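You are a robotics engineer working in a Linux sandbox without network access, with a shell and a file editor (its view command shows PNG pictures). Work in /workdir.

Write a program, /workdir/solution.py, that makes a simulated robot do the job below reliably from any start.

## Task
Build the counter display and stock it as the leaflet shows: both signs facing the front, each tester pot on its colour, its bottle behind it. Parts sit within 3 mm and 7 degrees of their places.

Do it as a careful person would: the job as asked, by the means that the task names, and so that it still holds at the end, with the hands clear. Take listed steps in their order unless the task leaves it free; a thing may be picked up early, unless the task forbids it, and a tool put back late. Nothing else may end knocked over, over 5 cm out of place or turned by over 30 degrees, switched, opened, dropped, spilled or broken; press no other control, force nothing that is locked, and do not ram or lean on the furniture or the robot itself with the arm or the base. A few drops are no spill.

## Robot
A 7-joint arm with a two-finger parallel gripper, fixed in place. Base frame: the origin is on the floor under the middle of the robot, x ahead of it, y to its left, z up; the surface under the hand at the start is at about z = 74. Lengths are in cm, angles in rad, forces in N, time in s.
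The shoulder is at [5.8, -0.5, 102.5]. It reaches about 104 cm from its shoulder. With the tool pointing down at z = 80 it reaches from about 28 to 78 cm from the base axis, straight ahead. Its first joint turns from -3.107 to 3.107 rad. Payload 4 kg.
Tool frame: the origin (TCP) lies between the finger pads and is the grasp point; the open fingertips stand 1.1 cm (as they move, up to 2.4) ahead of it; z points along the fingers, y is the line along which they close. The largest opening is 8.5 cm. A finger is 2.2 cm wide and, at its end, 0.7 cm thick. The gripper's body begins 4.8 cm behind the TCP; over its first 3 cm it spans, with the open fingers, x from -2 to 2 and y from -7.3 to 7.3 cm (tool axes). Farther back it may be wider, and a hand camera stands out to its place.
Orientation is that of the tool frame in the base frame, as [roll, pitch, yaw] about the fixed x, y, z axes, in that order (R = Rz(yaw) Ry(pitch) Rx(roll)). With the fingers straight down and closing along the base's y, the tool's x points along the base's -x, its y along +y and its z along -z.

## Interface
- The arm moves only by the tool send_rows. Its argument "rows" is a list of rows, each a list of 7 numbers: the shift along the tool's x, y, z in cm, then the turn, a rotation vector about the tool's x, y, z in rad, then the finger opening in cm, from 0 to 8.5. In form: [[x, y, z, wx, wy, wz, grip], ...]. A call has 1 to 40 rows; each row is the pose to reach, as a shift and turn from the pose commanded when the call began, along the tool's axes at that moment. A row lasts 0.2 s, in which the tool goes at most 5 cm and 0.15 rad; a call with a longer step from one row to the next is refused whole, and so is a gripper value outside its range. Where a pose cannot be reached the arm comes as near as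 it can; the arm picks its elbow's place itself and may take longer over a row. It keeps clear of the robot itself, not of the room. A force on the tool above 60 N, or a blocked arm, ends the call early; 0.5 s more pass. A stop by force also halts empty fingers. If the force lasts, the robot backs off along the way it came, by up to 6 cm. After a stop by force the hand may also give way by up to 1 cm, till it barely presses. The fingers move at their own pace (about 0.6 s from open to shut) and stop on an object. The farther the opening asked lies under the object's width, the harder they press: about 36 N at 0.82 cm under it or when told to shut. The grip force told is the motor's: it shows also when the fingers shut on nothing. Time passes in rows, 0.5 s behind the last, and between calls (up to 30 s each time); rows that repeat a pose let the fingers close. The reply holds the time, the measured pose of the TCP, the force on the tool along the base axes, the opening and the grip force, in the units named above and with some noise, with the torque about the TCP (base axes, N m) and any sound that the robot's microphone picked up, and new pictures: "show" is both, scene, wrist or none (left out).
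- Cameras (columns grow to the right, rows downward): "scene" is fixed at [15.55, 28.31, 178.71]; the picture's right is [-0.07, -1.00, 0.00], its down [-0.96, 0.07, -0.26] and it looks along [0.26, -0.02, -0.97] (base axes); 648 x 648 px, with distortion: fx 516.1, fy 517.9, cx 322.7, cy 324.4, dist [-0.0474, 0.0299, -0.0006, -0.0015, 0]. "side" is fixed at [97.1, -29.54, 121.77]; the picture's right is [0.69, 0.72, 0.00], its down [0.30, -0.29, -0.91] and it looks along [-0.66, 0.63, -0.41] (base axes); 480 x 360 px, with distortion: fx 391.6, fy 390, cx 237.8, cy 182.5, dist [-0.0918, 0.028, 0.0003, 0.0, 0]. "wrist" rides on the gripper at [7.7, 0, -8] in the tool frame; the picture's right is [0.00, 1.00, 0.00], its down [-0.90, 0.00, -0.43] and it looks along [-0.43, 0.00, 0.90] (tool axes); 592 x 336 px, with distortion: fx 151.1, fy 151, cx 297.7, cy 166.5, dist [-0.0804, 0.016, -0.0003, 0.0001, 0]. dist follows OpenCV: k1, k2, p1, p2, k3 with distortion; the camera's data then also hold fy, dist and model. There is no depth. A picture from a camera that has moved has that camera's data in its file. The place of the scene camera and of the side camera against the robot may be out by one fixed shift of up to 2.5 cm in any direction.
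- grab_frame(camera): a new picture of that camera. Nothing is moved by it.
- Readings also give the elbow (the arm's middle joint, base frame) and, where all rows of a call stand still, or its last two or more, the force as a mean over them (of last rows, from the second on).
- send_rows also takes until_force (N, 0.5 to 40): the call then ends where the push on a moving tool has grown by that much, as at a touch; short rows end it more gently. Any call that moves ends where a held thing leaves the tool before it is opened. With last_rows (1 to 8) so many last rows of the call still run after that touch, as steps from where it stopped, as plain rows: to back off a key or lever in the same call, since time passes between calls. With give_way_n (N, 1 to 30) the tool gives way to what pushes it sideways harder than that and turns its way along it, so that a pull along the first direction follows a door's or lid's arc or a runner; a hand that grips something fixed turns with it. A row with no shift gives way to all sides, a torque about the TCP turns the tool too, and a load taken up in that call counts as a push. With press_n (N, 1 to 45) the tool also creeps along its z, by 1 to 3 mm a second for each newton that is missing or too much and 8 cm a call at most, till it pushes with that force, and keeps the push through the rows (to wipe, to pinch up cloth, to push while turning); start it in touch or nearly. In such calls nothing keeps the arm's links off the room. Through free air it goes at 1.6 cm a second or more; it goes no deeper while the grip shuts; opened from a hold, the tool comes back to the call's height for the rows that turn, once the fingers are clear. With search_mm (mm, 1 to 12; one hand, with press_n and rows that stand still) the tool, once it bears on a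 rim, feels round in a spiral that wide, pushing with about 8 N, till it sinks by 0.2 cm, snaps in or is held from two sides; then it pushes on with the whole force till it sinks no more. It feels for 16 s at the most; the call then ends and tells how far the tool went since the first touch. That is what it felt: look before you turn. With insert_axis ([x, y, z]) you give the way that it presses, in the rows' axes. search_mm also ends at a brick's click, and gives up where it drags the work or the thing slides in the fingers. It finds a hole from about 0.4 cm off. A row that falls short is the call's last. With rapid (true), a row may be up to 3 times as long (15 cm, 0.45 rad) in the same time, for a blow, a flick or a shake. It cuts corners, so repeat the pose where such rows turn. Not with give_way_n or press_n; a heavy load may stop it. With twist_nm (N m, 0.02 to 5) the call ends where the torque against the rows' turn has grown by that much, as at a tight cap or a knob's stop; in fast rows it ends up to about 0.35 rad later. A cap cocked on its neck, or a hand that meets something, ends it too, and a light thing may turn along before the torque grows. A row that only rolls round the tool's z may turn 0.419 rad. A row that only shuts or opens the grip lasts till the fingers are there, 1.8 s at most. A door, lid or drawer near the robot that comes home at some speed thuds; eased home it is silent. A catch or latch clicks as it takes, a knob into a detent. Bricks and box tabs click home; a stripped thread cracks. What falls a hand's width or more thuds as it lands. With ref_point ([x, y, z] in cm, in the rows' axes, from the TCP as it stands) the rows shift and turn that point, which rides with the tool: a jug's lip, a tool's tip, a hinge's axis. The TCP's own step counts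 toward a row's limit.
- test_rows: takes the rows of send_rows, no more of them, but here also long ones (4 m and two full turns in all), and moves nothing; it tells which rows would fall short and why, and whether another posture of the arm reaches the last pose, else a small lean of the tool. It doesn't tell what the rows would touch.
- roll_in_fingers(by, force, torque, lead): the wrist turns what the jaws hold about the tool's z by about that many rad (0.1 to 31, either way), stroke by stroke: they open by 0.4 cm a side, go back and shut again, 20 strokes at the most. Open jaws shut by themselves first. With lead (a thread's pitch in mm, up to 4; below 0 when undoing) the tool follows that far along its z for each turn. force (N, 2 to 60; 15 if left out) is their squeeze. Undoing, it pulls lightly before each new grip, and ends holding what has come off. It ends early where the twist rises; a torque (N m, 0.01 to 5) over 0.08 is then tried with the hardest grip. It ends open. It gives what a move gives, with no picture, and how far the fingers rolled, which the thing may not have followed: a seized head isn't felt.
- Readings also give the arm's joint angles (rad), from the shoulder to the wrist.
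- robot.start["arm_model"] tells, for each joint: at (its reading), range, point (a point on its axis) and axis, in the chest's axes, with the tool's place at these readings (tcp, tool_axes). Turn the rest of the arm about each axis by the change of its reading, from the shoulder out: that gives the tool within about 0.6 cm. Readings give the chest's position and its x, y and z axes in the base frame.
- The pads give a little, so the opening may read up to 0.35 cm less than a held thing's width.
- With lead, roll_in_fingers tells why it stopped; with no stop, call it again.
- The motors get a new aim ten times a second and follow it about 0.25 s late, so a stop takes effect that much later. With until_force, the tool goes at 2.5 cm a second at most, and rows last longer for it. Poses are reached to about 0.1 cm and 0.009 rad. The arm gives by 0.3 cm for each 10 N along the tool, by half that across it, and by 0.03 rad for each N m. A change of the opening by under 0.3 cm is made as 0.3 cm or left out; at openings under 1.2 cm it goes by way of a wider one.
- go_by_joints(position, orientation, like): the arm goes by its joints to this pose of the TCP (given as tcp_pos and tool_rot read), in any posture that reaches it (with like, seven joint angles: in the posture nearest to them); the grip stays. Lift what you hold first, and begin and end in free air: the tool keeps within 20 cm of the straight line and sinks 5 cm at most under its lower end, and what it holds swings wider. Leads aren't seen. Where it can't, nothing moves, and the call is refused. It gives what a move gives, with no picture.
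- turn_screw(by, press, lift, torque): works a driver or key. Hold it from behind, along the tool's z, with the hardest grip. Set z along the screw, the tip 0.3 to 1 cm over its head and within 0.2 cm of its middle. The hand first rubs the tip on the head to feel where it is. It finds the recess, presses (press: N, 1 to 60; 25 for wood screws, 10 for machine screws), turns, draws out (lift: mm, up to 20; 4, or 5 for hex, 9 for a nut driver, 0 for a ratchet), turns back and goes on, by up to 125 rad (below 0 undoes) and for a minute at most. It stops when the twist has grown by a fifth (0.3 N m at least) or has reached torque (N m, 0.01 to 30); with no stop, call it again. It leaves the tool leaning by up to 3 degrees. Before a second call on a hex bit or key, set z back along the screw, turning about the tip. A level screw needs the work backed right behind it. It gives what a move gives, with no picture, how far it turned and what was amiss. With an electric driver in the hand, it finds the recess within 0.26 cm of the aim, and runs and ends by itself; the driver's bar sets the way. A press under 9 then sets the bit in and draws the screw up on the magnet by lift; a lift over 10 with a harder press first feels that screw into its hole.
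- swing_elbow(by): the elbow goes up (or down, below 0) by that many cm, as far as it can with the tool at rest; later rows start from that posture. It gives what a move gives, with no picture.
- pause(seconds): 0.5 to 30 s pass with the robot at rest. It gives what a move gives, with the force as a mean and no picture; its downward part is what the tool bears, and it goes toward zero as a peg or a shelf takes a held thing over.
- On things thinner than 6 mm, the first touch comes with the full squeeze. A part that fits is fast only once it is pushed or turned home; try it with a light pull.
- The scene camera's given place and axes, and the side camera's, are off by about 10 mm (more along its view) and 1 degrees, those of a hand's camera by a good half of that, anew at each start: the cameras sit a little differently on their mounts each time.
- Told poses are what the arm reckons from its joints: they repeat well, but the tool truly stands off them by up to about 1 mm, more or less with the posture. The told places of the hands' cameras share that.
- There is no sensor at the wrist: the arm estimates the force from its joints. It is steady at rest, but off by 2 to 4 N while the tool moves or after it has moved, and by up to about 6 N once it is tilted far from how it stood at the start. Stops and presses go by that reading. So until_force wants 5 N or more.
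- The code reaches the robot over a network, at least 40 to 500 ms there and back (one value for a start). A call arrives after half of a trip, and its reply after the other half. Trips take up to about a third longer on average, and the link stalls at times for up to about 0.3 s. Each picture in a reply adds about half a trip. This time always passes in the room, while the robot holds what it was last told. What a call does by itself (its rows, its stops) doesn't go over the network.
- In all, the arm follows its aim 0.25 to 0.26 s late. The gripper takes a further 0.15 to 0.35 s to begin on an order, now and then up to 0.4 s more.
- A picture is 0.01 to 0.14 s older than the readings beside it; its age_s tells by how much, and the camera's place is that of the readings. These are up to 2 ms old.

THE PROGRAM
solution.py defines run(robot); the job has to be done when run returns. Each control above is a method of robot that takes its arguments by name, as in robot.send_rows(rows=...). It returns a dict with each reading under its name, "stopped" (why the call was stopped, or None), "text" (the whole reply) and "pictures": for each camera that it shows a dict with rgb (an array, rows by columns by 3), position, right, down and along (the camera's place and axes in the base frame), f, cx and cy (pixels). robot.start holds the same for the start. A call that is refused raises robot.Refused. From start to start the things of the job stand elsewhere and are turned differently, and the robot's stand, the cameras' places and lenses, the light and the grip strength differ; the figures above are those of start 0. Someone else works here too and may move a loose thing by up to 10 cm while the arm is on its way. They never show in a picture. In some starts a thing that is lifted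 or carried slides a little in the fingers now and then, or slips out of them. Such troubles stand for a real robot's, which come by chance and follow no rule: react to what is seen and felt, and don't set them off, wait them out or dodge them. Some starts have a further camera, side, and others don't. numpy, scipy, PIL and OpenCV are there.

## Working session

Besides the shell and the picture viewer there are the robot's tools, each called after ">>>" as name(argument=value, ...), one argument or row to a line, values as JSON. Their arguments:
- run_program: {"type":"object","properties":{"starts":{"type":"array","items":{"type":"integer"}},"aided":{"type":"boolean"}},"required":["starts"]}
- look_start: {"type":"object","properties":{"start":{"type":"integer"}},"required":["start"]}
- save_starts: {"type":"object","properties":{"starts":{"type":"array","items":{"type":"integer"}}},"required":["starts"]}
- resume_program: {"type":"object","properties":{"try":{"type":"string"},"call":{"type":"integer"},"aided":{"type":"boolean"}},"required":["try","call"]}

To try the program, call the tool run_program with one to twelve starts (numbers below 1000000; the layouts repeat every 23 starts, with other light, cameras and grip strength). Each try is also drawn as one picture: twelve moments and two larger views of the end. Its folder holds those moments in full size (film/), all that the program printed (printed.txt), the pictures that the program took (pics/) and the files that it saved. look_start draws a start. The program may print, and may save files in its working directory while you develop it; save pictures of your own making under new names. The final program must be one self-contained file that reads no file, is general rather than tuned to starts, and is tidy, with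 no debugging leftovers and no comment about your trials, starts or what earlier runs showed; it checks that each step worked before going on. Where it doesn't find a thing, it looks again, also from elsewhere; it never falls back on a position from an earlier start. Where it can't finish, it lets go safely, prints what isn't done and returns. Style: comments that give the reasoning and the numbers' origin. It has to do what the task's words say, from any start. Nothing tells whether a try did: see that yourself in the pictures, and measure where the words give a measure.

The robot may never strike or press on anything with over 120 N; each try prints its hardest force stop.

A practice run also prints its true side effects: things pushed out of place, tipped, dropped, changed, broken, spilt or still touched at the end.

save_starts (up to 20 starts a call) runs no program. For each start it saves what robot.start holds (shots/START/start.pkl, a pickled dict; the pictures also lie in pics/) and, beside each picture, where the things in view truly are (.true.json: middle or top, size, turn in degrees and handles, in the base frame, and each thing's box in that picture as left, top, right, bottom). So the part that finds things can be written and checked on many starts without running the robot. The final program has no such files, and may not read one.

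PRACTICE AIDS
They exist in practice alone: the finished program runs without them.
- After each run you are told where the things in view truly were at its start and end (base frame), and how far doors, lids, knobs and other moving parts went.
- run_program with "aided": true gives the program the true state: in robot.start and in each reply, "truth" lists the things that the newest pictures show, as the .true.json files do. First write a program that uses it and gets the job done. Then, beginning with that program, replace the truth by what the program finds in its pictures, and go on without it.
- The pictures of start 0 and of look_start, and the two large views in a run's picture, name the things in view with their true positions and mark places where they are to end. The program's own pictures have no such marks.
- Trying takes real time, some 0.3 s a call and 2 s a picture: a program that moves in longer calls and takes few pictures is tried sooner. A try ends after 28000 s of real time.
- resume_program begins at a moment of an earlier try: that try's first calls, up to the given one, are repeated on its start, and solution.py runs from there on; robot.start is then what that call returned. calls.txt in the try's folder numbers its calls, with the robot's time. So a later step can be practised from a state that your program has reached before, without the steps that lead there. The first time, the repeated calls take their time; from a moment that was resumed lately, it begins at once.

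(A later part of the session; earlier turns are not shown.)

```bash
cd /workdir/dev; cat p5_job.py | head -420
```

```text
# ---------------------------------------------------------------- the job

PINCH = 0.8  # from the fingertips to the point of the pads that is aimed at the part
SEATED = 0.35  # a part that stops this near its seat's height is in: the holes are at least 0.8 cm deep
PLAY = 0.7  # how much wider than a part the fingers open to let go of it

# width: between the fingers; opening: on the way in; low: height of the fingertips on the upright part;
# headings and leans: of the tool on the part; turns: those that leave the part as it was; depth: of its hole.
Handling = collections.namedtuple("Handling", "width opening low headings leans turns depth")
SLIGHT = (0, -0.15, 0.15, -0.3, 0.3, -0.42, 0.42, -0.55, 0.55)
# A lying part is taken at about 45 degrees to stand it up, or squarely to turn it; an overturned one from its foot.
STEEP = (*SLIGHT, -0.7, 0.7, -0.85, 0.85, -1.0, 1.0, -np.pi / 2, np.pi / 2, -2.35, 2.35)
SPINS = [pose(yaw=k * np.pi / 12) for k in range(24)]
FLIPS = [pose((0, 0, SIDE.height * k), yaw, np.pi * k) for k in (0, 1) for yaw in (0, np.pi)]
HANDLING = {
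    # By its edges: across its faces the hand would be too wide to pass the header board behind it.
    SIDE: Handling(5.4, 6.4, 3.3, [0], STEEP[:-2], FLIPS, 1.0),
    STEP: Handling(5.6, 7.0, 0.25, [0, np.pi], SLIGHT, [np.eye(4)], 1.0),
    HEADER: Handling(0.5, 2.6, 9.5, [0, np.pi], SLIGHT, [np.eye(4)], 1.0),
    SIGN: Handling(0.4, 2.2, 1.35, [0, np.pi], SLIGHT, [np.eye(4)], 0.8),
    POT: Handling(3.4, 4.7, 1.4, [0], STEEP, SPINS, 0.8),
    # By its cap, which keeps the hand above the header board.
    BOTTLE: Handling(2.1, 3.8, 5.3, [0], STEEP[:-2], SPINS, 0.8),
}
Plan = collections.namedtuple("Plan", "cost start grasp goal")


def grasp_on(shape, heading, lean):
    """The tool's pose in the part's frame. A leaning finger's corner, 1.1 cm aside, stays as high as a level tip."""
    how = HANDLING[shape]
    pinch = how.low + PINCH * np.cos(lean) + 1.1 * abs(np.sin(lean))
    return tool_pose(pinch * UP, heading, lean) @ pose((0, 0, PINCH - tip_ahead(how.width)))


def fingertips(tool, opening):
    return apply(tool, [(x, s * (opening / 2 + y), tip_ahead(opening)) for x in (-1.1, 1.1) for s in (-1, 1) for y in (0, 0.7)])


class Job(Bench):
    """The leaflet's steps, each with its checks and its ways back from trouble."""

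    def __init__(self, robot):
        super().__init__(robot)
        base, step = self.base, self.step

        def row(things, host, xs, y):
            return [(t, host, pose((x, y, host.shape.height - HANDLING[t.shape].depth))) for t, x in zip(things, xs)]

        wells = PITCH * np.arange(-2, 3)
        # In the leaflet's order: the part, what it goes into, and its pose in that.
        self.steps = (row(self.sides, base, (-SLOT_X, SLOT_X), BASE_SLOT_Y)
                      + [(step, base, pose((0, BASE_SLOT_Y, STEP_TOP - STEP.height)))]
                      + row([self.header], step, [0], STEP_GROOVE_Y) + row(self.bottles, step, wells, STEP_WELL_Y)
                      + row(self.pots, base, wells, BASE_WELL_Y) + row([self.sign], base, [0], BASE_GROOVE_Y))
        self.grasp = self.gripped = None

    # ------------------------------------------------------------ choosing a grasp

    def cost(self, tool, opening, thing, seen, lift):
        """What speaks against this pose of the hand at the thing: little room, a poor view of `seen`, a wound wrist."""
        arm = self.arm
        winding = abs(arm.winding(tool))
        if tool[2, 2] > -0.5 or abs(tool[2, 1]) > 0.45 or winding > 2.9 or not (arm.reaches(tool) and arm.reaches(backed(tool, lift))):
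            return np.inf
        gaps = np.array([self.clearance([backed(tool, length)], opening, thing) for length in (0, 1.5, 4, 8)])
        if gaps.min() < 0.05:
            return np.inf
        hidden = 0
        if seen:
            view = arm.view_from(backed(tool, 3), opening)
            points = apply(seen.place, seen.shape.edges(apply(inv(seen.place), view.camera[:3, 3]))[0])
            points = points[norm((points - tool[:3, 3])[:, :2], axis=1) < 9]
            hidden = 1 - view.sees(points, self.others(seen, thing)).sum() / max(len(points), 1)
        return np.mean(0.5 / gaps) + 2 * hidden + max(winding - 2.3, 0) + 3 * abs(tool[2, 1])

    def best_turn(self, thing, goal, grasp, host):
        """The cost of putting the part there with this grasp, and the goal turned to suit the hand."""
        how = HANDLING[thing.shape]
        return min(((self.cost(goal @ turn @ grasp, how.width + PLAY, thing, host, 4), goal @ turn) for turn in how.turns),
                   key=lambda option: option[0])

    def off_floor(self, thing, tool):
        """The tool drawn back till its tips clear what the thing lies on, or None if the pads would then miss it."""
        how = HANDLING[thing.shape]
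        floor, pinch = apply(thing.place, thing.shape.skin)[:, 2].min(), apply(tool, (tip_ahead(how.width) - PINCH) * UP)[2]
        while tool[2, 2] < -0.5 and fingertips(tool, how.width)[:, 2].min() < pinch - 0.1:
            tips = fingertips(tool, how.width)
            if tips[:, 2].min() > floor + 0.1 and self.gap(tips, thing) > 0.1:
                return tool
            tool = backed(tool, 0.05)
        return None

    def plan(self, thing, goal, host=None):
        """The best way to carry the part to the goal in one grasp, or None."""
        how, best = HANDLING[thing.shape], Plan(np.inf, None, None, None)
        if thing.shape.is_round and tilt_of(thing.place) > 0.05:  # spun so that one of its turns has a level y
            thing.place = thing.place @ pose(yaw=np.arctan2(thing.place[2, 1], thing.place[2, 0]))
        for lean, heading in itertools.product(how.leans, how.headings):
            if abs(lean) + 0.4 > best.cost:
                continue
            tools = [(thing.place @ turn, self.off_floor(thing, thing.place @ turn @ grasp_on(thing.shape, heading, lean)))
                     for turn in how.turns]
            takes = [Plan(self.cost(tool, how.opening, thing, thing, self.over(thing, tool) + 1), start, inv(start) @ tool, None)
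                     for start, tool in tools if tool is not None]
            take = min(takes, key=lambda plan: plan.cost, default=best)
            if take.cost + abs(lean) < best.cost:
                cost, turned = self.best_turn(thing, goal, take.grasp, host)
                best = min(best, take._replace(cost=take.cost + cost + abs(lean), goal=turned), key=lambda plan: plan.cost)
        if best.cost < np.inf:  #D
            note("plan", thing.shape.name, best.cost, "lean", angles_of(best.grasp)[1], "wind", self.arm.winding(best.start @ best.grasp), self.arm.winding(best.goal @ best.grasp))  #D
        return best if best.cost < np.inf else None

    def spare(self):
        """A pose on a flat, free spot: where the step lay in its tray or, till that is taken, on the base."""
        if self.step.home is not None:
            return pose(self.step.home[:3, 3], yaw_of(self.step.home))
        return self.base.place @ pose((0, 3.3, BASE.height))

    def stages(self, thing):
        """Poses on the spare spot from which a part is easily taken: upright, or lying across the arm's reach."""
        spare = self.spare()
        across = [pose(spare[:3, 3], self.arm.bearing(spare[:3, 3]) + turn) for turn in (1.4, -1.4)]
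        upright = [spare] if thing.shape.is_round else []
        return upright + [place @ resting(thing.shape, ON_SIDE, 0) for place in across if thing.shape in (SIDE, POT, BOTTLE)]

    # ------------------------------------------------------------ taking

    def fetch(self, thing, host, seat):
        """Takes the part. If no grasp gets it into its seat, it or the base is first put handier. Gives the seat, turned."""
        for _ in range(3):
            views = [self.face(thing)] if thing.shape in (HEADER, SIGN) else []
            plan = self.plan(thing, host.place @ seat, host)
            if plan:
                self.take(thing, plan, views)
                return inv(host.place) @ plan.goal
            plan = next(filter(None, (self.plan(thing, goal) for goal in self.stages(thing))), None)
            if plan:
                note("STAGE", np.degrees(tilt_of(plan.goal)))  #D
                self.take(thing, plan, views)
                self.set_down(plan.goal)
                self.withdraw(thing)
            elif not self.draw_till(lambda: self.plan(thing, host.place @ seat, host), (2, 4, 7, 10)):
                break
        raise Stuck("no grasp suits it")

    def over(self, thing, tool):
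        """How far the hand has to draw back for its tips to be level with the thing's top."""
        return apply(thing.place, thing.shape.skin)[:, 2].max() - fingertips(tool, HANDLING[thing.shape].width)[:, 2].min()

    def take(self, thing, plan, views):
        arm, how, grasp = self.arm, HANDLING[thing.shape], plan.grasp
        thing.place = plan.start
        over, slack = self.over(thing, thing.place @ grasp), self.slack_of(thing)
        # From above a bottle's height: what stands around may have been moved since it was last seen.
        hover = max(over + 3, self.table + 10.5 - (thing.place @ grasp)[2, 3])
        views.append(self.look(backed(thing.place @ grasp, hover), how.opening))
        if not self.refit(thing, views[-1:], slack):
            raise Trouble("it is not where it was")
        self.move(backed(thing.place @ grasp, over + 1), rest=1)
        arrived = arm.move(thing.place @ grasp, pace=0.5, until_force=8, rest=3, show="wrist")
        views.append(self.view())
        if not arrived and norm((thing.place @ grasp - arm.tool)[:3, 3]) > 0.4:
            raise Trouble("the fingers met something")
        if not arrived:
            self.move(backed(arm.tool, 0.25))
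        if not (self.refit(thing, views[-1:], slack, 0.3) and self.refit(thing, views, slack, 0.4)):
            raise Trouble("it is not between the fingers")
        self.grip(thing, grasp)

    def grip(self, thing, grasp):
        """Shuts the fingers on the thing, measures how it sits in them and lifts it."""
        arm, how = self.arm, HANDLING[thing.shape]
        if abs(apply(inv(arm.tool), (thing.place @ grasp)[:3, 3])[0]) > 0.3:
            self.move(thing.place @ grasp, pace=0.3)
        arm.stay(6, grip=how.width - 1)
        note("closed", arm.width, arm.reply["finger_force"])  #D
        if abs(arm.width - how.width) > 0.3:
            raise Trouble("the fingers missed it")
        # The pads centre and square it; only where it sits along them is left to measure.
        self.gripped = self.in_hand = twist(untwist(inv(arm.tool) @ thing.place @ grasp) * [1, 0, 1, 0, 1, 0]) @ inv(grasp)
        if thing.home is None:
            thing.home = arm.tool @ self.in_hand
        self.held, self.grasp = thing, grasp
        self.move(backed(arm.tool, 2.5), pace=0.7, rest=0)
        thing.sunk, thing.host = 0, None

    def holds(self):
        return self.held and self.arm.width > HANDLING[self.held.shape].width - 0.25

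    def check_hand(self, view):
        """Makes sure that the part is still held, and measures its foot's place if it has clearly moved in the grip.

        How far it has slid down hardly shows to a camera that looks along it, so that is left to touch.
        """
        arm, thing = self.arm, self.held
        if not self.holds():
            raise Trouble("it slipped out")
        thing.place, others = arm.tool @ self.gripped, self.others(thing)
        pinch = arm.tool @ pose((tip_ahead(arm.width) - PINCH) * UP)
        unmoved = Fit(thing, thing.place, [view], FIXED, (1.5,), others)
        fit = max((Fit(thing, raised(thing.place, -down), [view], SLID, others=others, frame=pinch) for down in (0, 0.4, 0.8, 1.2)),
                  key=lambda fit: fit.support)
        note("HAND", thing.shape.name, unmoved.support, fit.support, fit.expected, "foot", (fit.place - thing.place)[:3, 3], "r", untwist(inv(arm.tool) @ fit.place @ inv(self.gripped))[4], off_truth(thing), "w", arm.width)  #D
        _HANDS.append((view.number, thing.shape.name, thing.place, [(t.shape.name, t.place) for t in others]))  #D
        if fit.support > max(0.55, unmoved.support + 0.15):
            thing.place = raised(fit.place, (thing.place - fit.place)[2, 3])
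        self.in_hand = inv(arm.tool) @ thing.place

    # ------------------------------------------------------------ putting

    def sees_host(self, host, view, slack=(0.5, 0.5, 0.05, 0.003, 0.003, 0.03), least=0.62):
        """Measures the display in this view. The step's edges are faint against the base, so either will do."""
        base = self.refit(self.base, [view], slack, least)
        return host is self.step and self.refit(host, [view], NUDGED if base else slack, least - 0.07) or base

    def holding_at(self, place, height=0.0):
        """The tool's pose at which the held part is that high over the place."""
        return raised(place, height) @ inv(self.in_hand)

    def height_over(self, place):
        return (self.arm.tool @ self.in_hand - place)[2, 3]

    def lower(self, place, start):
        """Lowers the part from that height over the place till it touches; gives its height then."""
        self.arm.move(self.holding_at(place, start), self.holding_at(place, -1), pace=0.15, until_force=6)
        if not self.holds():
            raise Trouble("it slipped out")
        return self.height_over(place)

    def hover(self, host, seat):
        """Brings the part over its seat, following the base if that was moved. Gives the seat, turned anew if so."""
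        depth = HANDLING[self.held.shape].depth
        for _ in range(3):
            view = self.look(self.holding_at(host.place @ seat, depth + 3.5))
            self.check_hand(view)
            if self.sees_host(host, view):
                return seat
            note("HOST MOVED")  #D
            before = self.base.place
            self.find_base()
            if norm((self.base.place - before)[:3, 3]) < 0.5:
                break
            cost, goal = self.best_turn(self.held, host.place @ seat, inv(self.in_hand), host)
            if cost == np.inf:
                self.put_aside()
                raise Trouble("the base was moved out of this grasp's reach")
            seat = inv(host.place) @ goal
        self.go(self.holding_at(host.place @ seat, depth + 3.5))
        return seat

    def insert(self, place, aside):
        """Gets the part down to the bottom of its hole. `aside` is a place next to it, where it meets the rim."""
        arm, depth = self.arm, HANDLING[self.held.shape].depth
        # The holes have half a millimetre of play: most parts go straight in.
        height = self.lower(place, self.height_over(place))
        note("DOWN", height)  #D
        if height > SEATED:
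            # It stands on the rim, or it has slid down in the fingers. A touch next to the hole tells which.
            self.move(self.holding_at(place, height + depth + 0.3), pace=0.4, rest=0)
            slid = max(self.lower(aside, height + depth + 0.3) - depth, 0)
            self.move(raised(arm.tool, 0.5), pace=0.4, rest=0)
            place = raised(place, slid)
            height = self.lower(place, depth + 0.5)
            note("FELT", slid, height)  #D
        if SEATED < height < depth + 0.6:
            arm.stay(10, press_n=10, search_mm=4, insert_axis=(-arm.tool[2, :3]).tolist())
            note("SEARCHED", self.height_over(place), untwist(inv(place) @ arm.tool @ self.in_hand)[:2])  #D
        if not self.holds() or abs(self.height_over(place)) > SEATED:
            raise Trouble("it did not go in")

    def put(self, host, seat):
        thing, how = self.held, HANDLING[self.held.shape]
        seat = self.hover(host, seat)
        self.arm.move(self.holding_at(host.place @ seat, how.depth + 1.6), pace=0.4, until_force=8, rest=3, show="wrist")
        view = self.view()
        self.check_hand(view)
        if not self.sees_host(host, view, NUDGED, 0.45):
            raise Trouble("the display is not where it was")
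        self.insert(host.place @ seat, host.place @ pose((0, -0.6, 0)) @ seat)
        self.release(host.place @ seat)
        thing.host, thing.sunk = host, how.depth * (thing is not self.step)
        view = self.withdraw(thing)
        self.sees_host(host, view)
        # The header board may lean by 4 degrees in its groove.
        if not self.refit(thing, [view], (0.1, 0.1, 0.05, 0.04 if thing is self.header else 0.01, 0.01, 0.01), 0.35, (9, 5, 3, 2, 1.5)):
            raise Trouble("it is not to be seen in its place")

    def release(self, place):
        """Eases the touch and opens the fingers just clear of the part."""
        self.arm.move(raised(self.arm.tool, 0.1))
        self.arm.stay(5, grip=HANDLING[self.held.shape].width + PLAY)
        self.held.place, self.held = place, None

    def withdraw(self, thing):
        self.move(backed(self.arm.tool, self.over(thing, self.arm.tool) + 2), pace=1.5, rest=3, show="wrist")
        return self.view()

    def set_down(self, place):
        self.go(raised(place, 4) @ inv(self.in_hand))
        self.check_hand(self.view())
        self.arm.move(raised(place, -1.5) @ inv(self.in_hand), pace=0.2, until_force=6)
        self.release(place)

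    def put_aside(self):
        """Lets go of the held part where it came from or, if the hand has no room there, on the spare spot."""
        thing = self.held
        options = (self.best_turn(thing, goal, inv(self.in_hand), None) for goal in (thing.home, *self.stages(thing)))
        self.set_down(next((goal for cost, goal in options if cost < np.inf), thing.home))
        self.withdraw(thing)

    def settle(self):
        """Stands a part that has slid on the spare spot, where it rights itself, and grips it anew."""
        thing, grasp = self.held, self.grasp
        options = [self.best_turn(thing, self.spare() @ pose(yaw=k * np.pi / 2), grasp, None) for k in range(4)]
        cost, place = min(options, key=lambda option: option[0])
        if cost < np.inf:
            note("SETTLE")  #D
            self.set_down(place)
            view = self.view()
            fits = [Fit(thing, pose(shift * self.arm.tool[:3, 0] * [1, 1, 0]) @ place, [view], (0.5, 0.5, 0.03, 0.01, 0.01, 0.01),
                        (8, 5, 3, 2, 1.5), self.others(thing)) for shift in (-1, 0, 1)]
            thing.place = max(fits, key=lambda fit: fit.support).place
            self.move(thing.place @ grasp, pace=0.3)
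            self.grip(thing, grasp)

    # ------------------------------------------------------------ the base

    def make_room(self):
        """Draws the base nearer if a seat that is still open is out of reach or too near the leaflet."""
        def suits(thing, host, seat):
            place = (self.base.place @ self.steps[2][2] if host is self.step else self.base.place) @ seat
            hand = hand_shape(HANDLING[thing.shape].opening).skin
            tools = (place @ grasp_on(thing.shape, heading, lean) for lean in SLIGHT[:3] for heading in (0, np.pi))
            return any(self.arm.reaches(raised(tool, 4)) and self.walls[0].distance(apply(tool, hand)).min() > 0.3 for tool in tools)

        self.draw_till(lambda: all(suits(*step) for step in self.steps if step[0].host is None), np.arange(0, 14, 0.5))

    def draw_till(self, suits, lengths):
        """Draws the base by the first of these lengths at which it suits. Tells whether there is one."""
        place = self.base.place
        for length in lengths:
            self.relocate(self.base, pose(-length * self.away) @ place)
            enough = suits()
            self.relocate(self.base, place)
            if enough:
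                if length:
                    self.draw_base(length + 0.25)
                return True
        return False

    def draw_base(self, length):
        """Draws the base toward the robot, along the trays, with the shut fingers in an empty well."""
        arm = self.arm
        note("DRAW", length)  #D
        wells = [apply(self.base.place, (k * PITCH, BASE_WELL_Y, BASE.height - 0.55)) for k in (0, -1, 1)]
        tools = [pose(well) @ spin @ tool_pose(tip_ahead(0) * UP, 0) for well in wells for spin in SPINS]
        costs = [self.cost(tool, 0, self.base, self.base, 5) + k // len(SPINS) for k, tool in enumerate(tools)]
        if min(costs) == np.inf:
            return
        in_base = inv(self.base.place) @ tools[np.argmin(costs)]
        if not self.sees_host(self.base, self.look(raised(self.base.place @ in_base, 5))):
            self.find_base()
            raise Trouble("the base is not where it was")
        tool = self.base.place @ in_base
        self.move(raised(tool, 1.5))
        if arm.move(tool, pace=0.3, until_force=8):
            # The fingers have about 0.6 cm of play in the well.
            arm.move(pose(-(length + 0.6) * self.away) @ tool, pace=0.3, until_force=25)
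            arm.move(pose(0.4 * self.away) @ arm.tool)
        self.move(raised(arm.tool, 5), pace=1.5)
        self.relocate(self.base, pose((arm.tool - tool)[:3, 3] * [1, 1, 0]) @ self.base.place)
        self.find_base()

    # ------------------------------------------------------------ step by step

    def is_seated(self, thing, host, seat):
        """A part in its hole cannot be a millimetre aside; one that is not stands 0.8 cm higher, or elsewhere."""
        off = inv(host.place @ seat) @ thing.place
        return norm(off[:2, 3]) < 0.4 and abs(off[2, 3]) < 0.4 and tilt_of(off) < 0.1 and (thing is not self.step or off[0, 0] > 0)

    def recover(self, thing):
        """Gets the hand free after trouble. A part that is not held any more has to be looked for."""
        arm = self.arm
        if self.holds():
            self.move(raised(arm.tool, 3), pace=1)
            return
        if self.held:
            thing.place, self.held = arm.tool @ self.in_hand, None
        elif arm.grip < arm.width - 0.2:
            arm.stay(5, grip=arm.width + PLAY)
        self.lose(thing)
        if arm.tool[2, 3] < self.table + 22:
            self.move(arm.within_reach(raised(arm.tool, 8)), pace=1.5)

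    def fit_in(self, thing, host, seat):
        """Gets one part into its seat. Gives what kept it from that, or None."""
        trouble, turned, misses = None, seat, 0
        for _ in range(7):
            try:
                if trouble:
                    self.recover(thing)
                if self.held:
                    self.find_base()
                    misses += 1
                    if misses % 2 == 0:
                        self.settle()
                else:
                    if thing.place is None:
                        self.find(thing)
                    if self.is_seated(thing, host, seat):
                        thing.host = host
                        return None
                    self.make_room()
                    turned = self.fetch(thing, host, seat)
                self.put(host, turned)
                return None
            except Trouble as error:
                note("TROUBLE", thing.shape.name, str(error)[:70], self.arm.tool[:3, 3], off_truth(thing, self.arm.tool))  #D
```

```bash
cd /workdir/dev; sed -n 420,506p p5_job.py; cat p0_debug.py; cat p3_arm.py
```

```text
                note("TROUBLE", thing.shape.name, str(error)[:70], self.arm.tool[:3, 3], off_truth(thing, self.arm.tool))  #D
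                trouble, before = error, trouble
                if isinstance(trouble, Stuck) and isinstance(before, Stuck):
                    break
        self.let_go(thing)
        return trouble

    def let_go(self, thing):
        """Gives a part up: it is set down if it is held, and stays an obstacle where it was last."""
        try:
            self.recover(thing)
            if self.held:
                self.put_aside()
        except Trouble:
            if self.held:
                self.arm.move(raised(self.arm.tool, self.table - self.arm.tool[2, 3]), pace=0.3, until_force=6)
                self.release(self.arm.tool @ self.in_hand)
                self.arm.move(raised(self.arm.tool, 10), pace=1.5)
        if thing.place is None:
            thing.place = thing.last

    def inspect(self):
        """Looks the display over from its front. Gives the parts that are not to be seen in their seats."""
        front, middle = yaw_of(self.base.place) - np.pi / 2, apply(self.base.place, (0, 0, 6))
        views = [self.look_at(middle, front + turn, 0.35, 22) for turn in (-0.6, 0.6)]
        self.spot_base(views)
        amiss = []
        for thing, host, seat in self.steps:
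            if thing.host:
                fit = Fit(thing, host.place @ seat, views, (0.1, 0.1, 0.05, 0.05, 0.01, 0.01), (7, 4, 2, 1.5), self.others(thing))
                note("INSPECT", thing.shape.name, fit.support, fit.expected, np.degrees(tilt_of(fit.place)), off_truth(thing, fit.place))  #D
                if fit.expected > 40 and fit.support < 0.35 and not self.riders(thing):
                    amiss.append(thing)
                else:
                    thing.place = fit.place
        return amiss

    def right_header(self):
        """Stands the header board upright if it has tipped in its groove: leaning, its middle is 4 mm off."""
        header, how = self.header, HANDLING[HEADER]
        if header.host and tilt_of(header.place) > 0.025:
            note("RIGHT")  #D
            upright = self.step.place @ self.steps[3][2]
            tools = [upright @ grasp_on(HEADER, heading, lean) for lean in how.leans for heading in how.headings]
            tool = min(tools, key=lambda tool: self.cost(tool, 3.4, header, None, 5) + 3 * tool[2, 2])
            if self.sees_host(self.step, self.look(raised(tool, 5), 3.4)):
                tool = self.step.place @ self.steps[3][2] @ inv(upright) @ tool
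                if self.arm.move(tool, pace=0.5, until_force=8):
                    # In small stages, so that it is neither flung upright nor off again.
                    for opening in (2.6, 1.9, 1.2, 0, how.width + PLAY):
                        self.arm.stay(4, grip=opening)
                self.withdraw(header)

    def build(self):
        """Does the steps in their order. Gives what could not be done."""
        self.survey()
        undone = {}
        for _ in range(3):
            for thing, host, seat in self.steps:
                if thing.host or thing in undone:
                    continue
                note("=====", thing.shape.name)  #D
                needs = self.sides if thing is self.step else [self.step] if host is self.step else []
                trouble = self.fit_in(thing, host, seat) if all(t.host for t in needs) else "what it rests on is missing"
                if trouble:
                    undone[thing] = trouble
            amiss = self.inspect()
            if not amiss:
                break
            for thing in amiss:
                self.lose(thing)
        self.right_header()
        return {thing: undone.get(thing, "it is not in its seat") for thing, _, _ in self.steps if not thing.host}


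def run(robot):
    job = Job(robot)
    try:
        for thing, why in job.build().items():
            print(f"Not done: a {thing.shape.name} is not in its place; {why}.")
        job.look_over(job.arm.bearing(job.base.middle))
    except (Trouble, Halt) as trouble:
        if job.held:
            job.let_go(job.held)
        print(f"Not done: the display is not finished or not checked; {trouble}.")
    finally:  #D
        dump(job)  #D
import pickle as _pk, time as _tm
import numpy as _np
_np.set_printoptions(precision=3, suppress=True, linewidth=220)
_LOG = open("log.txt", "w"); _VIEWS = []; _HANDS = []; _STATE = dict(truth=[], n=0)
def note(*a):
    if a and a[0] == "rows":
        r = a[3]; _STATE["n"] += 1
        if r.get("truth"): _STATE["truth"] = r["truth"]
        a = ("   [%.0fs] rows" % r["clock"], a[1], " ".join("%s=%s" % kv for kv in a[2].items() if kv[0] != "insert_axis"), _np.array(r["tcp_pos"]), "F", _np.array(r["ft_force"]), "M", _np.array(r["wrist_torque"]), "w", r["width"], "ff", r["finger_force"],
             "q", _np.round(r["joint angles"], 1), (r["stopped"] or "").replace("the force on the tool changed by as much as was asked; the commanded pose now lies on the row's line, as far along as the tool got", "TOUCH")[:200], _extra(r["text"]))
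    print(*[round(float(v), 3) if isinstance(v, (float, _np.floating)) else v for v in a], file=_LOG, flush=True)
def _extra(text):
    skip = ("clock", "tcp_pos", "tool_rot", "ft_force", "wrist_torque", "width", "finger_force", "joint angles", "elbow", "chest", "picture", "stopped")
    skip += ("joints allow", "mean force")
    return " | ".join(l for l in text.splitlines() if l.strip() and not l.strip().startswith(skip) and "pics/" not in l)[:300]
def keep_view(view, arm):
    _VIEWS.append(dict(rgb=view.rgb.astype(_np.uint8), tool=view.carrier, width=arm.width, clock=arm.reply["clock"], truth=arm.reply.get("truth")))
    view.number = len(_VIEWS) - 1
    note("   view", view.number)
def dump(job):
    l = job.arm.lens
    _pk.dump(dict(views=_VIEWS, hands=_HANDS, lens=l.__dict__, things=[(t.shape.name, t.place, t.hue, t.sunk) for t in job.parts]), open("dump.pkl", "wb"))
def off_truth(thing, place=None):
    place = thing.place if place is None else place
    c = place[:3, 3] + place[:3, 2] * thing.shape.height / 2
    T = [t for t in _STATE["truth"] if thing.shape.name in t["name"]]
    if not T: return ""
    t = min(T, key=lambda t: _np.linalg.norm(c - t["centre"]))
    return "truth-off %s tilt %s" % (_np.round(c - t["centre"], 2), t.get("tilt"))


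# ---------------------------------------------------------------- moving

class Trouble(Exception):
    """A step did not work as planned."""


class Stuck(Trouble):
    """A trouble that more of the same is unlikely to cure."""


class Halt(Exception):
    """The job cannot go on safely."""


def tool_pose(at, heading, lean=0.0, roll=0.0):
    """Fingers down, the camera's side toward `heading`; `lean` tips the wrist to the camera's side."""
    return pose(at, heading, lean, np.pi + roll)


def angles_of(tool):
    """The tool's heading, lean and roll."""
    return np.array([yaw_of(tool), -np.arcsin(np.clip(tool[2, 0], -1, 1)), np.arctan2(-tool[2, 1], -tool[2, 2])])


def backed(tool, length):
    """The pose drawn back upward, square to the line on which the fingers close."""
    return pose(length * unit(UP - tool[2, 1] * tool[:3, 1])) @ tool


class Arm:
    """Moves the tool to poses in the base frame and keeps the newest readings."""

    def __init__(self, robot):
        self.robot = robot
        self.read(robot.start)
        model = robot.start["arm_model"]
        joints = np.array(model["point"]) + robot.start["chest position"]
        self.shoulder = joints[1]
        self.upper, self.fore, self.hand = norm(np.diff([*joints[1:6:2], self.tool[:3, 3]], axis=0), axis=1)
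        self.wrist_range = model["range"][5][1] - 0.12
        self.grip = 8.5
        self.lens = Lens(robot.start["pictures"]["wrist"], self.tool)

    def read(self, reply):
        roll, pitch, yaw = reply["tool_rot"]
        self.tool, self.width, self.reply = pose(reply["tcp_pos"], yaw, pitch, roll), reply["width"], reply

    def wrist(self, tool):
        return tool[:3, 3] - self.hand * tool[:3, 2] - self.shoulder

    def bearing(self, point):
        return np.arctan2(*(point - self.shoulder)[1::-1])

    def winding(self, tool):
        """About what the last joint reads at this pose."""
        return wrap(angles_of(tool)[0] - self.bearing(self.wrist(tool) + self.shoulder))

    def reaches(self, tool):
        """Whether the arm gets there with its elbow up and bent, and its wrist bent inward and within range."""
        wrist = self.wrist(tool)
        far, outward = norm(wrist), unit(wrist * [1, 1, 0])
        if far > self.upper + self.fore - 1.5 or norm(wrist[:2]) < 24:
            return False
        rise = np.arcsin(wrist[2] / far) - np.arccos((far ** 2 + self.fore ** 2 - self.upper ** 2) / (2 * far * self.fore))
        forearm, under = np.cos(rise) * outward + np.sin(rise) * UP, np.sin(rise) * outward - np.cos(rise) * UP
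        return forearm @ tool[:3, 2] > np.cos(self.wrist_range) and under @ tool[:3, 2] > 0.1

    def within_reach(self, tool):
        """The pose, if need be leaned by up to 0.4 rad and then shifted, so that the wrist is nearer to mid-range."""
        level = self.wrist(tool) * [1, 1, 0]
        way, eased = (52 - norm(level)) * unit(level), tool
        for k in np.arange(0.01, 1.4, 0.01):
            if self.reaches(eased):
                break
            eased = twist([*tool[:3, 3] + max(k - 0.4, 0) * way, *min(k, 0.4) * np.cross(UP, unit(way))])
            eased[:3, :3] = eased[:3, :3] @ tool[:3, :3]
        return eased

    def path(self, start, goals, pace, eased=False):
        """Poses a row apart on straight lines through the goals; the last joint never passes its stop."""
        at, angles, poses = start[:3, 3], angles_of(start), []
        last_joint = self.reply["joint angles"][6]
        winding = last_joint + wrap(self.winding(start) - last_joint)
        for goal in goals:
            shift, turn = goal[:3, 3] - at, wrap(angles_of(goal) - angles)
            spin = self.winding(goal) - winding
            spin = wrap(spin) if abs(wrap(spin)) < 0.3 else spin  # no full turn for a small correction
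            turn[0], winding = spin + wrap(turn[0] - spin), winding + spin
            rows = max(norm(shift) / pace, norm(turn) / 0.125, 1)
            t = np.linspace(0, 1, 1 + int(np.ceil(rows + 2 * eased)))[1:]
            if eased and len(t) > 3:  # the first and last two rows are shorter, so nothing jerks in the grip
                t = np.cumsum(np.r_[1 / 3, 2 / 3, np.ones(len(t) - 4), 2 / 3, 1 / 3]) / (len(t) - 2)
            poses += [self.within_reach(tool_pose(at + k * shift, *(angles + k * turn))) for k in t]
            at, angles = at + shift, angles + turn
        return poses

    def follow(self, poses, grip=None, show="none", **options):
        """Sends the poses as rows. Tells whether they all ran."""
        self.grip = self.grip if grip is None else float(np.clip(grip, 0, 8.5))
        poses, before = list(poses), self.tool
        while poses:
            rows = []
            # A rotation vector jumps at half a turn, so a call ends before that.
            while poses and len(rows) < 40 and not (rows and norm(rows[-1][3:6]) > 2.8):
                step = untwist(inv(before) @ poses[0])
                share = max(norm(step[:3]) / 4.8, norm(step[3:]) / 0.14)  # a row may have 5 cm and 0.15 rad
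                before = poses.pop(0) if share <= 1 else before @ twist(step / np.ceil(share))
                rows.append([*untwist(inv(self.tool) @ before).tolist(), self.grip])
            try:
                self.read(self.robot.send_rows(rows=rows, show="none" if poses else show, **options))
            except self.robot.Refused as refusal:
                raise Trouble(f"a move was refused: {refusal}") from refusal
            note("rows", len(rows), options, self.reply)  #D
            short, before = untwist(inv(self.tool) @ before), self.tool
            if self.reply["stopped"] or norm(short[:3]) > 1.5 or norm(short[3:]) > 0.06:
                return False
        return True

    def move(self, *goals, pace=4.0, rest=2, **options):
        poses = self.path(self.tool, goals, pace, "until_force" not in options)
        return self.follow(poses + poses[-1:] * rest, **options)

    def stay(self, rows, **options):
        return self.follow([self.tool] * rows, **options)

    def view_from(self, tool, opening, picture=None):
        picture = picture or self.robot.start["pictures"]["wrist"]
        return View(picture, self.lens, tool, [Thing(hand_shape(round(opening, 1)), tool)])

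    def view(self):
        """The hand camera's picture of the last reply, or a new one."""
        pictures = self.reply["pictures"] or {}
        if "wrist" not in pictures:
            pictures = self.robot.grab_frame(camera="wrist")["pictures"]
        view = self.view_from(self.tool, self.width, pictures["wrist"])
        keep_view(view, self)  #D
        return view

    def aimed(self, target, heading, lean, distance):
        """The tool's pose at which the camera has the target that far off, 0.2 rad above the fingers' picture."""
        turned = tool_pose((0, 0, 0), heading, lean)
        camera = turned @ self.lens.mount
        return pose(target - apply(camera, distance * unit(np.array([0, -0.2, 1])))) @ turned
```

```bash
cd /workdir/dev; cat p4_bench.py
```

```text
# ---------------------------------------------------------------- knowing what is where

TABLE = 74.0  # as told; the base's fitted pose gives the exact height
TRAY = 0.4  # the height of a tray's floor

# Doubts in a pose, in cm along and rad about its axes.
UNCORRECTED = (2, 2, 2, 0.03, 0.03, 0.1)  # as seen by the camera with its told data
LEVEL = (1, 1, 0.05, 0.003, 0.003, 0.1)  # of a thing that stands level at a known height
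FIXED = (1e-3,) * 6
NUDGED = (0.1, 0.1, 0.05, 0.003, 0.003, 0.01)  # of one that was measured a moment ago
TUMBLED = (2, 2, 0.7, 0.25, 0.25, 0.3)  # of one that has fallen
SLID = (0.08, 0.04, 0.12, 0.003, 0.06, 0.003)  # in the tool's axes: between the pads a thing can only slide

# floor: height of the part's foot over the table in its tray; sunk: its depth in its holder there;
# rests: its other ways to lie; proof: the least sum of outline score and edge support for a find.
Looks = collections.namedtuple("Looks", "floor sunk rests proof")
ON_SIDE, ON_FACE, OVERTURNED = pose(pitch=np.pi / 2), pose(roll=np.pi / 2), pose(pitch=np.pi)
LOOKS = {
    SIDE: Looks(0.6, 1.05, [ON_SIDE], 1.0),
    STEP: Looks(TRAY, 0, [], 1.0),
    HEADER: Looks(0.6, 1.05, [ON_FACE, inv(ON_FACE)], 0.95),
    SIGN: Looks(0.6, 1.05, [ON_FACE, inv(ON_FACE)], 1.0),
    POT: Looks(TRAY, 0, [ON_SIDE, OVERTURNED], 0.65),
    BOTTLE: Looks(TRAY, 0, [ON_SIDE], 0.65),
}


def resting(shape, turn, height):
    """The shape so turned, with its middle over the origin and its lowest point at that height."""
    points = apply(turn, shape.skin)
    low = 0 if turn[2, 2] > 0.99 else points[:, 2].min()
    return pose((*-apply(turn, shape.half[2] * UP)[:2], height - low)) @ turn


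class Bench:
    """What stands where on the table, and the looks and free moves that keep this up to date."""

    def __init__(self, robot):
        self.robot, self.arm = robot, Arm(robot)
        self.base, self.table, self.walls, self.away = Thing(BASE), TABLE, [], None
        self.sides = [Thing(SIDE), Thing(SIDE)]
        self.step, self.header, self.sign = Thing(STEP), Thing(HEADER), Thing(SIGN)
        self.bottles, self.pots = [Thing(BOTTLE) for _ in range(5)], [Thing(POT) for _ in range(5)]
        self.parts = [self.step, self.header, self.sign, *self.sides, *self.pots, *self.bottles]
        self.held = self.in_hand = None

    def others(self, *but):
        return [t for t in (self.base, *self.parts) if t.place is not None and t not in but]

    def riders(self, host):
        """All that has been put on the host, and on those in turn."""
        return [rider for t in self.parts if t.host is host for rider in (t, *self.riders(t))]

    def relocate(self, thing, place):
        for rider in self.riders(thing):
            rider.place = place @ inv(thing.place) @ rider.place
        thing.place = place

    def lose(self, thing):
        if thing.place is not None:
            thing.last, thing.place, thing.host = thing.place, None, None

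    # ------------------------------------------------------------ keeping clear

    def clearance(self, tools, opening, but=None):
        """The gap around the hand at these poses."""
        return self.gap(np.vstack([apply(tool, hand_shape(round(opening, 1)).skin) for tool in tools]), but)

    def gap(self, points, but=None):
        """The least distance, up to 3 cm, from the points to the room. What is lost counts where it was last."""
        least = min([3.0, points[:, 2].min() - self.table] + [wall.distance(points).min() for wall in self.walls])
        lost = [Thing(t.shape, t.last) for t in self.parts if t.place is None and t.last is not None]
        for thing in self.others(self.held, but) + lost:
            near = norm(points - thing.middle, axis=1) < norm(thing.shape.half) + 3
            if near.any():
                least = min(least, thing.distance(points[near]).min())
        return least

    def room(self, tool, opening):
        """The gap around the hand and what it holds; that has to pass 0.5 cm higher, over the trays' holders."""
        gap = self.clearance([tool], opening)
        if self.held:
            load = apply(tool @ self.in_hand, self.held.shape.skin)
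            gap = min(gap, self.gap(load), load[:, 2].min() - self.table - 0.5)
        return gap

    def climb(self, tool, rise, opening):
        """Goals that lead up from the pose without losing room: straight up, or else first aside. None if none do."""
        arm, need = self.arm, min(self.room(tool, opening), 1) - 0.1
        for shift in (np.zeros(3), *4 * around(8), *8 * around(8)):
            aside = arm.within_reach(pose(shift) @ tool)
            goals = [aside] * bool(shift.any()) + [arm.within_reach(raised(aside, rise))]
            if all(self.room(step, opening) > need for step in arm.path(tool, goals, 1.5)):
                return goals
        return None

    def is_free(self, start, goal, opening):
        """Whether the straight way leaves 2 cm of room; near an end that has less, it has to gain from there."""
        way = [start, *self.arm.path(start, [goal], 2)]
        steps = [untwist(inv(a) @ b) for a, b in zip(way, way[1:])]
        gone = np.cumsum([0] + [max(norm(s[:3]), 10 * norm(s[3:])) for s in steps])
        needs = np.minimum(self.room(start, opening) + 0.3 * gone, self.room(goal, opening) + 0.3 * (gone[-1] - gone))
        return all(self.room(tool, opening) > min(need, 2) - 0.1 for tool, need in zip(way, needs))

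    def go(self, goal, grip=None, **options):
        """Goes up, across and down to the goal, on the lowest such way that is free."""
        opening, ends = max(self.arm.width, grip or 0), (self.arm.tool, self.arm.within_reach(goal))
        # An empty hand stays over a bottle's height, in case one has been moved into its way.
        rises = [(0 if self.held else max(self.table + 10 - end[2, 3], 0)) + np.arange(0, 26, 2.5) for end in ends]
        climb = functools.cache(lambda k, rise: self.climb(ends[k], rise, opening) if rise else [])
        for first, last in sorted(itertools.product(*rises), key=sum):
            up, down = climb(0, first), climb(1, last)
            if up is not None and down is not None and self.is_free([ends[0], *up][-1], [ends[1], *down][-1], opening):
                note("   go", first, len(up), last, len(down))  #D
                return self.move(*up, *down[::-1], ends[1], grip=grip, **options)
        raise Trouble("the hand has no free way")

    def move(self, *goals, **options):
        if not self.arm.move(*goals, **options):
            raise Trouble(self.arm.reply["stopped"] or "the arm fell short")

    # ------------------------------------------------------------ looking

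    def view(self):
        if self.held:
            self.held.place = self.arm.tool @ self.in_hand
        return self.arm.view()

    def look(self, goal, grip=0):
        self.go(goal, None if self.held else grip, rest=3, show="wrist")
        return self.view()

    def look_at(self, point, heading, lean, distance):
        """A view of the point, from farther off if the hand has no room or might meet a part whose place is unknown."""
        tallest = max([BOTTLE.height] + [t.shape.height for t in self.parts if t.place is None and t.last is not None])
        for distance in np.arange(distance, 50):
            goal = self.arm.within_reach(self.arm.aimed(point, heading, lean, distance))
            if self.room(goal, self.arm.width if self.held else 0) > 2 and goal[2, 3] > self.table + tallest + 4.5:
                break
        return self.look(goal)

    def look_round(self, point):
        """Three slanting views and one from above; between them they tell the height of what they show."""
        bearing = self.arm.bearing(point)
        turns = ((-2.1, 0.25), (-0.7, -0.25), (0.2, 0.25), (2.1, 0.25))
        order = 1 if self.arm.winding(self.arm.tool) < 0 else -1
        return [self.look_at(point, bearing + turn, lean, 21) for turn, lean in turns[::order]]

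    def look_over(self, bearing, turn=0.0, lean=-0.5, radius=40):
        """A wide view from 26 cm over the table, well over the tallest part."""
        at = self.arm.shoulder + radius * np.array([np.cos(bearing), np.sin(bearing), 0])
        return self.look(tool_pose((*at[:2], self.table + 26), bearing + turn, lean))

    def look_wide(self, middle):
        """Views of the table on both sides of the middle."""
        return [self.look_over(self.arm.bearing(middle) + d, turn, lean, radius) for d, turn, lean, radius in
                ((-0.5, 0, -0.5, 40), (-0.3, -1.5, -0.2, 52), (0.5, 0, -0.5, 40), (0.3, 1.5, -0.2, 52))]

    # ------------------------------------------------------------ the first survey

    def survey(self):
        """Finds the base, corrects the hand camera on it, reads its colours and finds the parts."""
        for _ in range(3):
            views, sightings = self.correct_camera()
            # They disagree if the base was moved between them.
            fits = [Fit(self.base, self.base.place, [view], FIXED, (1.5,)) for view, _ in sightings]
            note("agree", np.array([f.support for f in fits]))  #D
            if len(fits) >= 5 and min(fit.support for fit in fits) > 0.65:
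                break
        else:
            raise Halt("the views of the base do not agree")
        self.read_colours(views, [view for view, _ in sightings])
        for thing in self.parts:
            self.spot(thing, views, self.base.middle, 45)
        if self.step.place is None:
            self.find(self.step)
        self.fence()

    def sight_base(self, view, middle, radius):
        """The view with the base's pose as it alone shows it, as a list of one or none."""
        fits = [Fit(self.base, guess, [view], UNCORRECTED, (14, 9, 5, 3, 2, 1.5))
                for guess, _ in candidates(self.base, pose(self.table * UP), [view], middle, radius, 3)]
        return [(view, fit.place) for fit in sorted(fits, key=lambda f: -f.support) if fit.support > 0.7][:1]

    def correct_camera(self):
        """Gives the wide views, and the sightings of the base on which the camera was corrected."""
        arm, scene = self.arm, self.robot.start["pictures"]["scene"]
        arm.lens.correct(np.zeros(10))
        self.table = TABLE
        aim = scene["position"] + np.array(scene["along"]) * (TABLE - scene["position"][2]) / scene["along"][2]
        for shift in (0, -0.7, 0.7, -1.4, 1.4):
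            view = self.look_over(arm.bearing(aim) + shift)
            first = self.sight_base(view, view.camera[:3, 3], 40)
            if first:
                break
        else:
            raise Halt("the base is nowhere to be seen")
        middle = first[0][1][:3, 3]
        views = [view, *self.look_wide(middle)]
        self.base.place = calibrate(arm.lens, first + [s for view in views[1:] for s in self.sight_base(view, middle, 6)])
        note("cal", arm.lens.fix, off_truth(self.base))  #D
        middle, sightings = self.base.middle, list(first)
        for turn, lean, distance in ((1.5, 0.45, 20), (1.5, -0.3, 19), (0, -0.2, 19), (-1.6, 0.1, 19), (-2.6, 0.45, 20)):
            view = self.look_at(middle, arm.bearing(middle) + turn, lean, distance)
            fit = Fit(self.base, self.base.place, [view], (1, 1, 1, 0.02, 0.02, 0.03), (7, 4, 2, 1.5))
            if fit.support > 0.7:
                sightings.append((view, fit.place))
        self.base.place = calibrate(arm.lens, sightings)
        self.table = self.base.place[2, 3]
        note("cal", len(sightings), arm.lens.fix, off_truth(self.base))  #D
        return views, sightings

    def read_colours(self, wide, close):
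        """Takes the grey table and trays for white, then gives each tester the hue of its well's dot."""
        line = np.arange(-30, 31)
        ground = np.stack([*np.meshgrid(line, line), np.zeros((61, 61))], -1) + self.base.place[:3, 3]
        colours = np.vstack([view.sample(view.project(ground))[view.sees(ground)] for view in wide])
        colours = colours[colours.min(1) > 50]
        self.arm.lens.white *= np.median(colours / colours.mean(1, keepdims=True), axis=0)
        for i, (pot, bottle) in enumerate(zip(self.pots, self.bottles)):
            dot = apply(self.base.place, 0.4 * around(8) + [(i - 2) * PITCH, BASE_WELL_Y, 1])
            pot.hue = bottle.hue = np.angle(hue_of(colour_at(dot, close)))
        note("hues", np.degrees([p.hue for p in self.pots]))  #D

    def fence(self):
        """Keeps the hand from the leaflet, which leans back from 5 cm or more beyond the far end of the parts."""
        along = unit(self.step.place[:3, 0] * [1, 1, 0])
        self.away = along * np.sign(along @ (self.base.middle - self.arm.shoulder))
        far = max((apply(t.place, t.shape.skin) @ self.away).max() for t in (self.base, self.step))
        foot = self.base.place[:3, 3] + self.away * (far + 4 - self.base.middle @ self.away)
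        leaflet = Shape("leaflet", [Solid((10, 0, 16), (20, 50, 32))])
        self.walls = [Thing(leaflet, pose(foot, np.arctan2(*self.away[1::-1]), 0.2))]

    # ------------------------------------------------------------ finding

    def refit(self, thing, views, slack, least=0.45, reaches=(5, 3, 2, 1.5)):
        """Measures a thing anew where it should be. Tells whether it is there."""
        frame = pose(thing.place[:3, 3], yaw_of(thing.place))
        fit = Fit(thing, thing.place, views, slack, reaches, self.others(thing), frame)
        note("fit", thing.shape.name, "sup", fit.support, fit.expected, "d", untwist(inv(thing.place) @ fit.place), off_truth(thing, fit.place))  #D
        if fit.support > least:
            self.relocate(thing, fit.place)
        return fit.support > least

    def slack_of(self, thing):
        """Where a loose thing may be off: in a holder a plate has play to lean, and a fallen thing is free."""
        if tilt_of(thing.place) > 0.2 or not thing.sunk and tilt_of(thing.place) > 0.02:
            return 0.5, 0.5, 0.15, 0.04, 0.04, 0.1
        slack = list(LEVEL)
        if thing.sunk:
            slack[4 if thing.shape is SIDE else 3] = 0.04
        return slack

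    def guesses(self, thing, views, middle, radius, fallen):
        """Where these views show such a part, as it stands in its tray or, if `fallen`, in any way. Likeliest first."""
        shape, looks, others = thing.shape, LOOKS[thing.shape], self.others(thing)
        # Many white things look like a side's narrow top, so it needs more candidates.
        rests = [(np.eye(4), looks.floor, 20 if shape is SIDE else 8, False)]
        if fallen:
            levels = [TRAY / 2, BASE.height] + [STEP_TOP] * (self.step.host is not None)
            rests += [(turn, level, 3, True) for turn, level in itertools.product([np.eye(4), *looks.rests], levels)]
        found = []
        for turn, level, count, free in rests:
            for place, score in candidates(thing, resting(shape, turn, self.table + level), views, middle, radius, count):
                guess = Thing(shape, place, thing.hue, 0 if free else looks.sunk)
                if free:
                    fit = Fit(guess, place, views, TUMBLED, (8, 5, 3, 2, 1.5), others, pose(guess.middle, yaw_of(place)))
                else:
                    fit = Fit(guess, place, views, self.slack_of(guess), others=others)
                guess.place, merit = fit.place, fit.support + score - 0.06 * free  # freer guesses all fit a little better
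                guess.log = (round(float(merit), 2), round(float(fit.support), 2), round(float(np.degrees(tilt_of(fit.place)))), fit.expected)  #D
                if merit > looks.proof and self.is_plausible(guess, views, others):
                    found.append((merit, guess))
        found = [guess for _, guess in sorted(found, key=lambda pair: -pair[0])]
        note("spot", shape.name, [g.log for g in found[:3]], off_truth(thing, found[0].place) if found else "NONE")  #D
        return [g for k, g in enumerate(found) if all(norm(g.middle - better.middle) > 4 for better in found[:k])]

    def spot(self, thing, views, middle, radius, fallen=False):
        """Takes the likeliest guess for the part's pose. Tells whether there is one."""
        for guess in self.guesses(thing, views, middle, radius, fallen)[:1]:
            thing.place, thing.sunk = guess.place, guess.sunk
        return thing.place is not None

    def is_plausible(self, guess, views, others):
        """Not in the table nor in another thing, and of the right colour."""
        core = apply(guess.place, np.linspace(0.4, 0.9, 4)[:, None] * guess.shape.height * UP)
        return (apply(guess.place, guess.shape.skin)[:, 2].min() > self.table - 0.5
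                and all(t.distance(core).min() > 0.15 for t in others)
                and (guess.hue is None or has_its_hue(guess, guess.place, views, others)))

    def spot_base(self, views):
        """Looks for the base, with what is on it, within the 10 cm that it may have been moved."""
        base, fits = self.base, []
        for guess, _ in [(base.place, 0), *candidates(base, pose(self.table * UP), views, base.middle, 13, 5)]:
            riders = [Thing(t.shape, guess @ inv(base.place) @ t.place) for t in self.riders(base)]
            fits.append(Fit(base, guess, views, LEVEL, (8, 5, 3, 2, 1.5), riders + [self.held] * bool(self.held)))
        fit = max(fits, key=lambda f: f.support)
        note("base?", fit.support, fit.expected, off_truth(base, fit.place))  #D
        if fit.support > 0.65 and fit.expected > 80:
            self.relocate(base, fit.place)
            return True
        return False

    def find_base(self):
        middle = self.base.middle
        front = yaw_of(self.base.place) - np.pi / 2
        for heading, lean in ((front + 0.4, 0), (front - 1.2, -0.2), (front + 1.6, -0.2), (front + 2.7, -0.2)):
            if self.spot_base([self.look_at(middle, heading, lean, 28)]):
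                return
        if not self.spot_base(self.look_wide(middle)):
            raise Halt("the base is nowhere to be seen")

    def take_stock(self, views, middle):
        """Checks what else stands near the middle, as it may have been moved or knocked over too."""
        near = [t for t in self.others(self.held) if t.host is None and norm((t.middle - middle)[:2]) < 16]
        moved = []
        for thing in near:
            fit = Fit(thing, thing.place, views, self.slack_of(thing), others=self.others(thing))
            if fit.expected > 80 and fit.support < 0.45:
                moved.append(thing)
        note("stock", len(near), [t.shape.name for t in moved])  #D
        if self.base in moved:
            moved.remove(self.base)
            self.spot_base(views)
        for thing in moved:
            self.lose(thing)
        for thing in moved:
            if not self.spot(thing, views, thing.last[:3, 3], 12, fallen=True):
                thing.place = thing.last  # an obstacle still; it is looked for when its turn comes

    def find_near(self, thing, point):
        """Looks for a part from close by. One that shows at the edge of these views gets views of its own."""
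        for _ in range(2):
            point = np.r_[point[:2], self.table + 2]
            views = self.look_round(point)
            self.take_stock(views, point)
            if not self.spot(thing, views, point, 14, fallen=True):
                break
            if norm((thing.middle - point)[:2]) < 8:
                return True
            point, thing.place = thing.middle, None
        return False

    def find(self, thing):
        """Looks for a part around its last place, then at what is most like it on the whole table."""
        self.lose(thing)
        if thing.last is None or not self.find_near(thing, thing.last[:3, 3]):
            guesses = self.guesses(thing, self.look_wide(self.base.middle), self.base.middle, 45, True)
            if not any(self.find_near(thing, guess.middle) for guess in guesses[:3]):
                raise Stuck("it is nowhere to be seen")

    def face(self, sign):
        """Looks at a sign's face, and at the other if this one is blank; turns its pose to have the print in front."""
        if (self.base.middle - sign.middle) @ sign.place[:3, 1] > 0:
            sign.place = sign.place @ pose(yaw=np.pi)
        for _ in range(2):
            view = self.look_at(sign.middle + 0.2 * sign.shape.height * UP, yaw_of(sign.place) - np.pi / 2, 0.55, 16)
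            there = self.refit(sign, [view], self.slack_of(sign), 0.4)
            note("print", print_on(sign, view, self.others(sign)))  #D
            if there and print_on(sign, view, self.others(sign)) > 0.05:
                return view
            sign.place = sign.place @ pose(yaw=np.pi)
        raise Trouble("its print is not to be seen")
```

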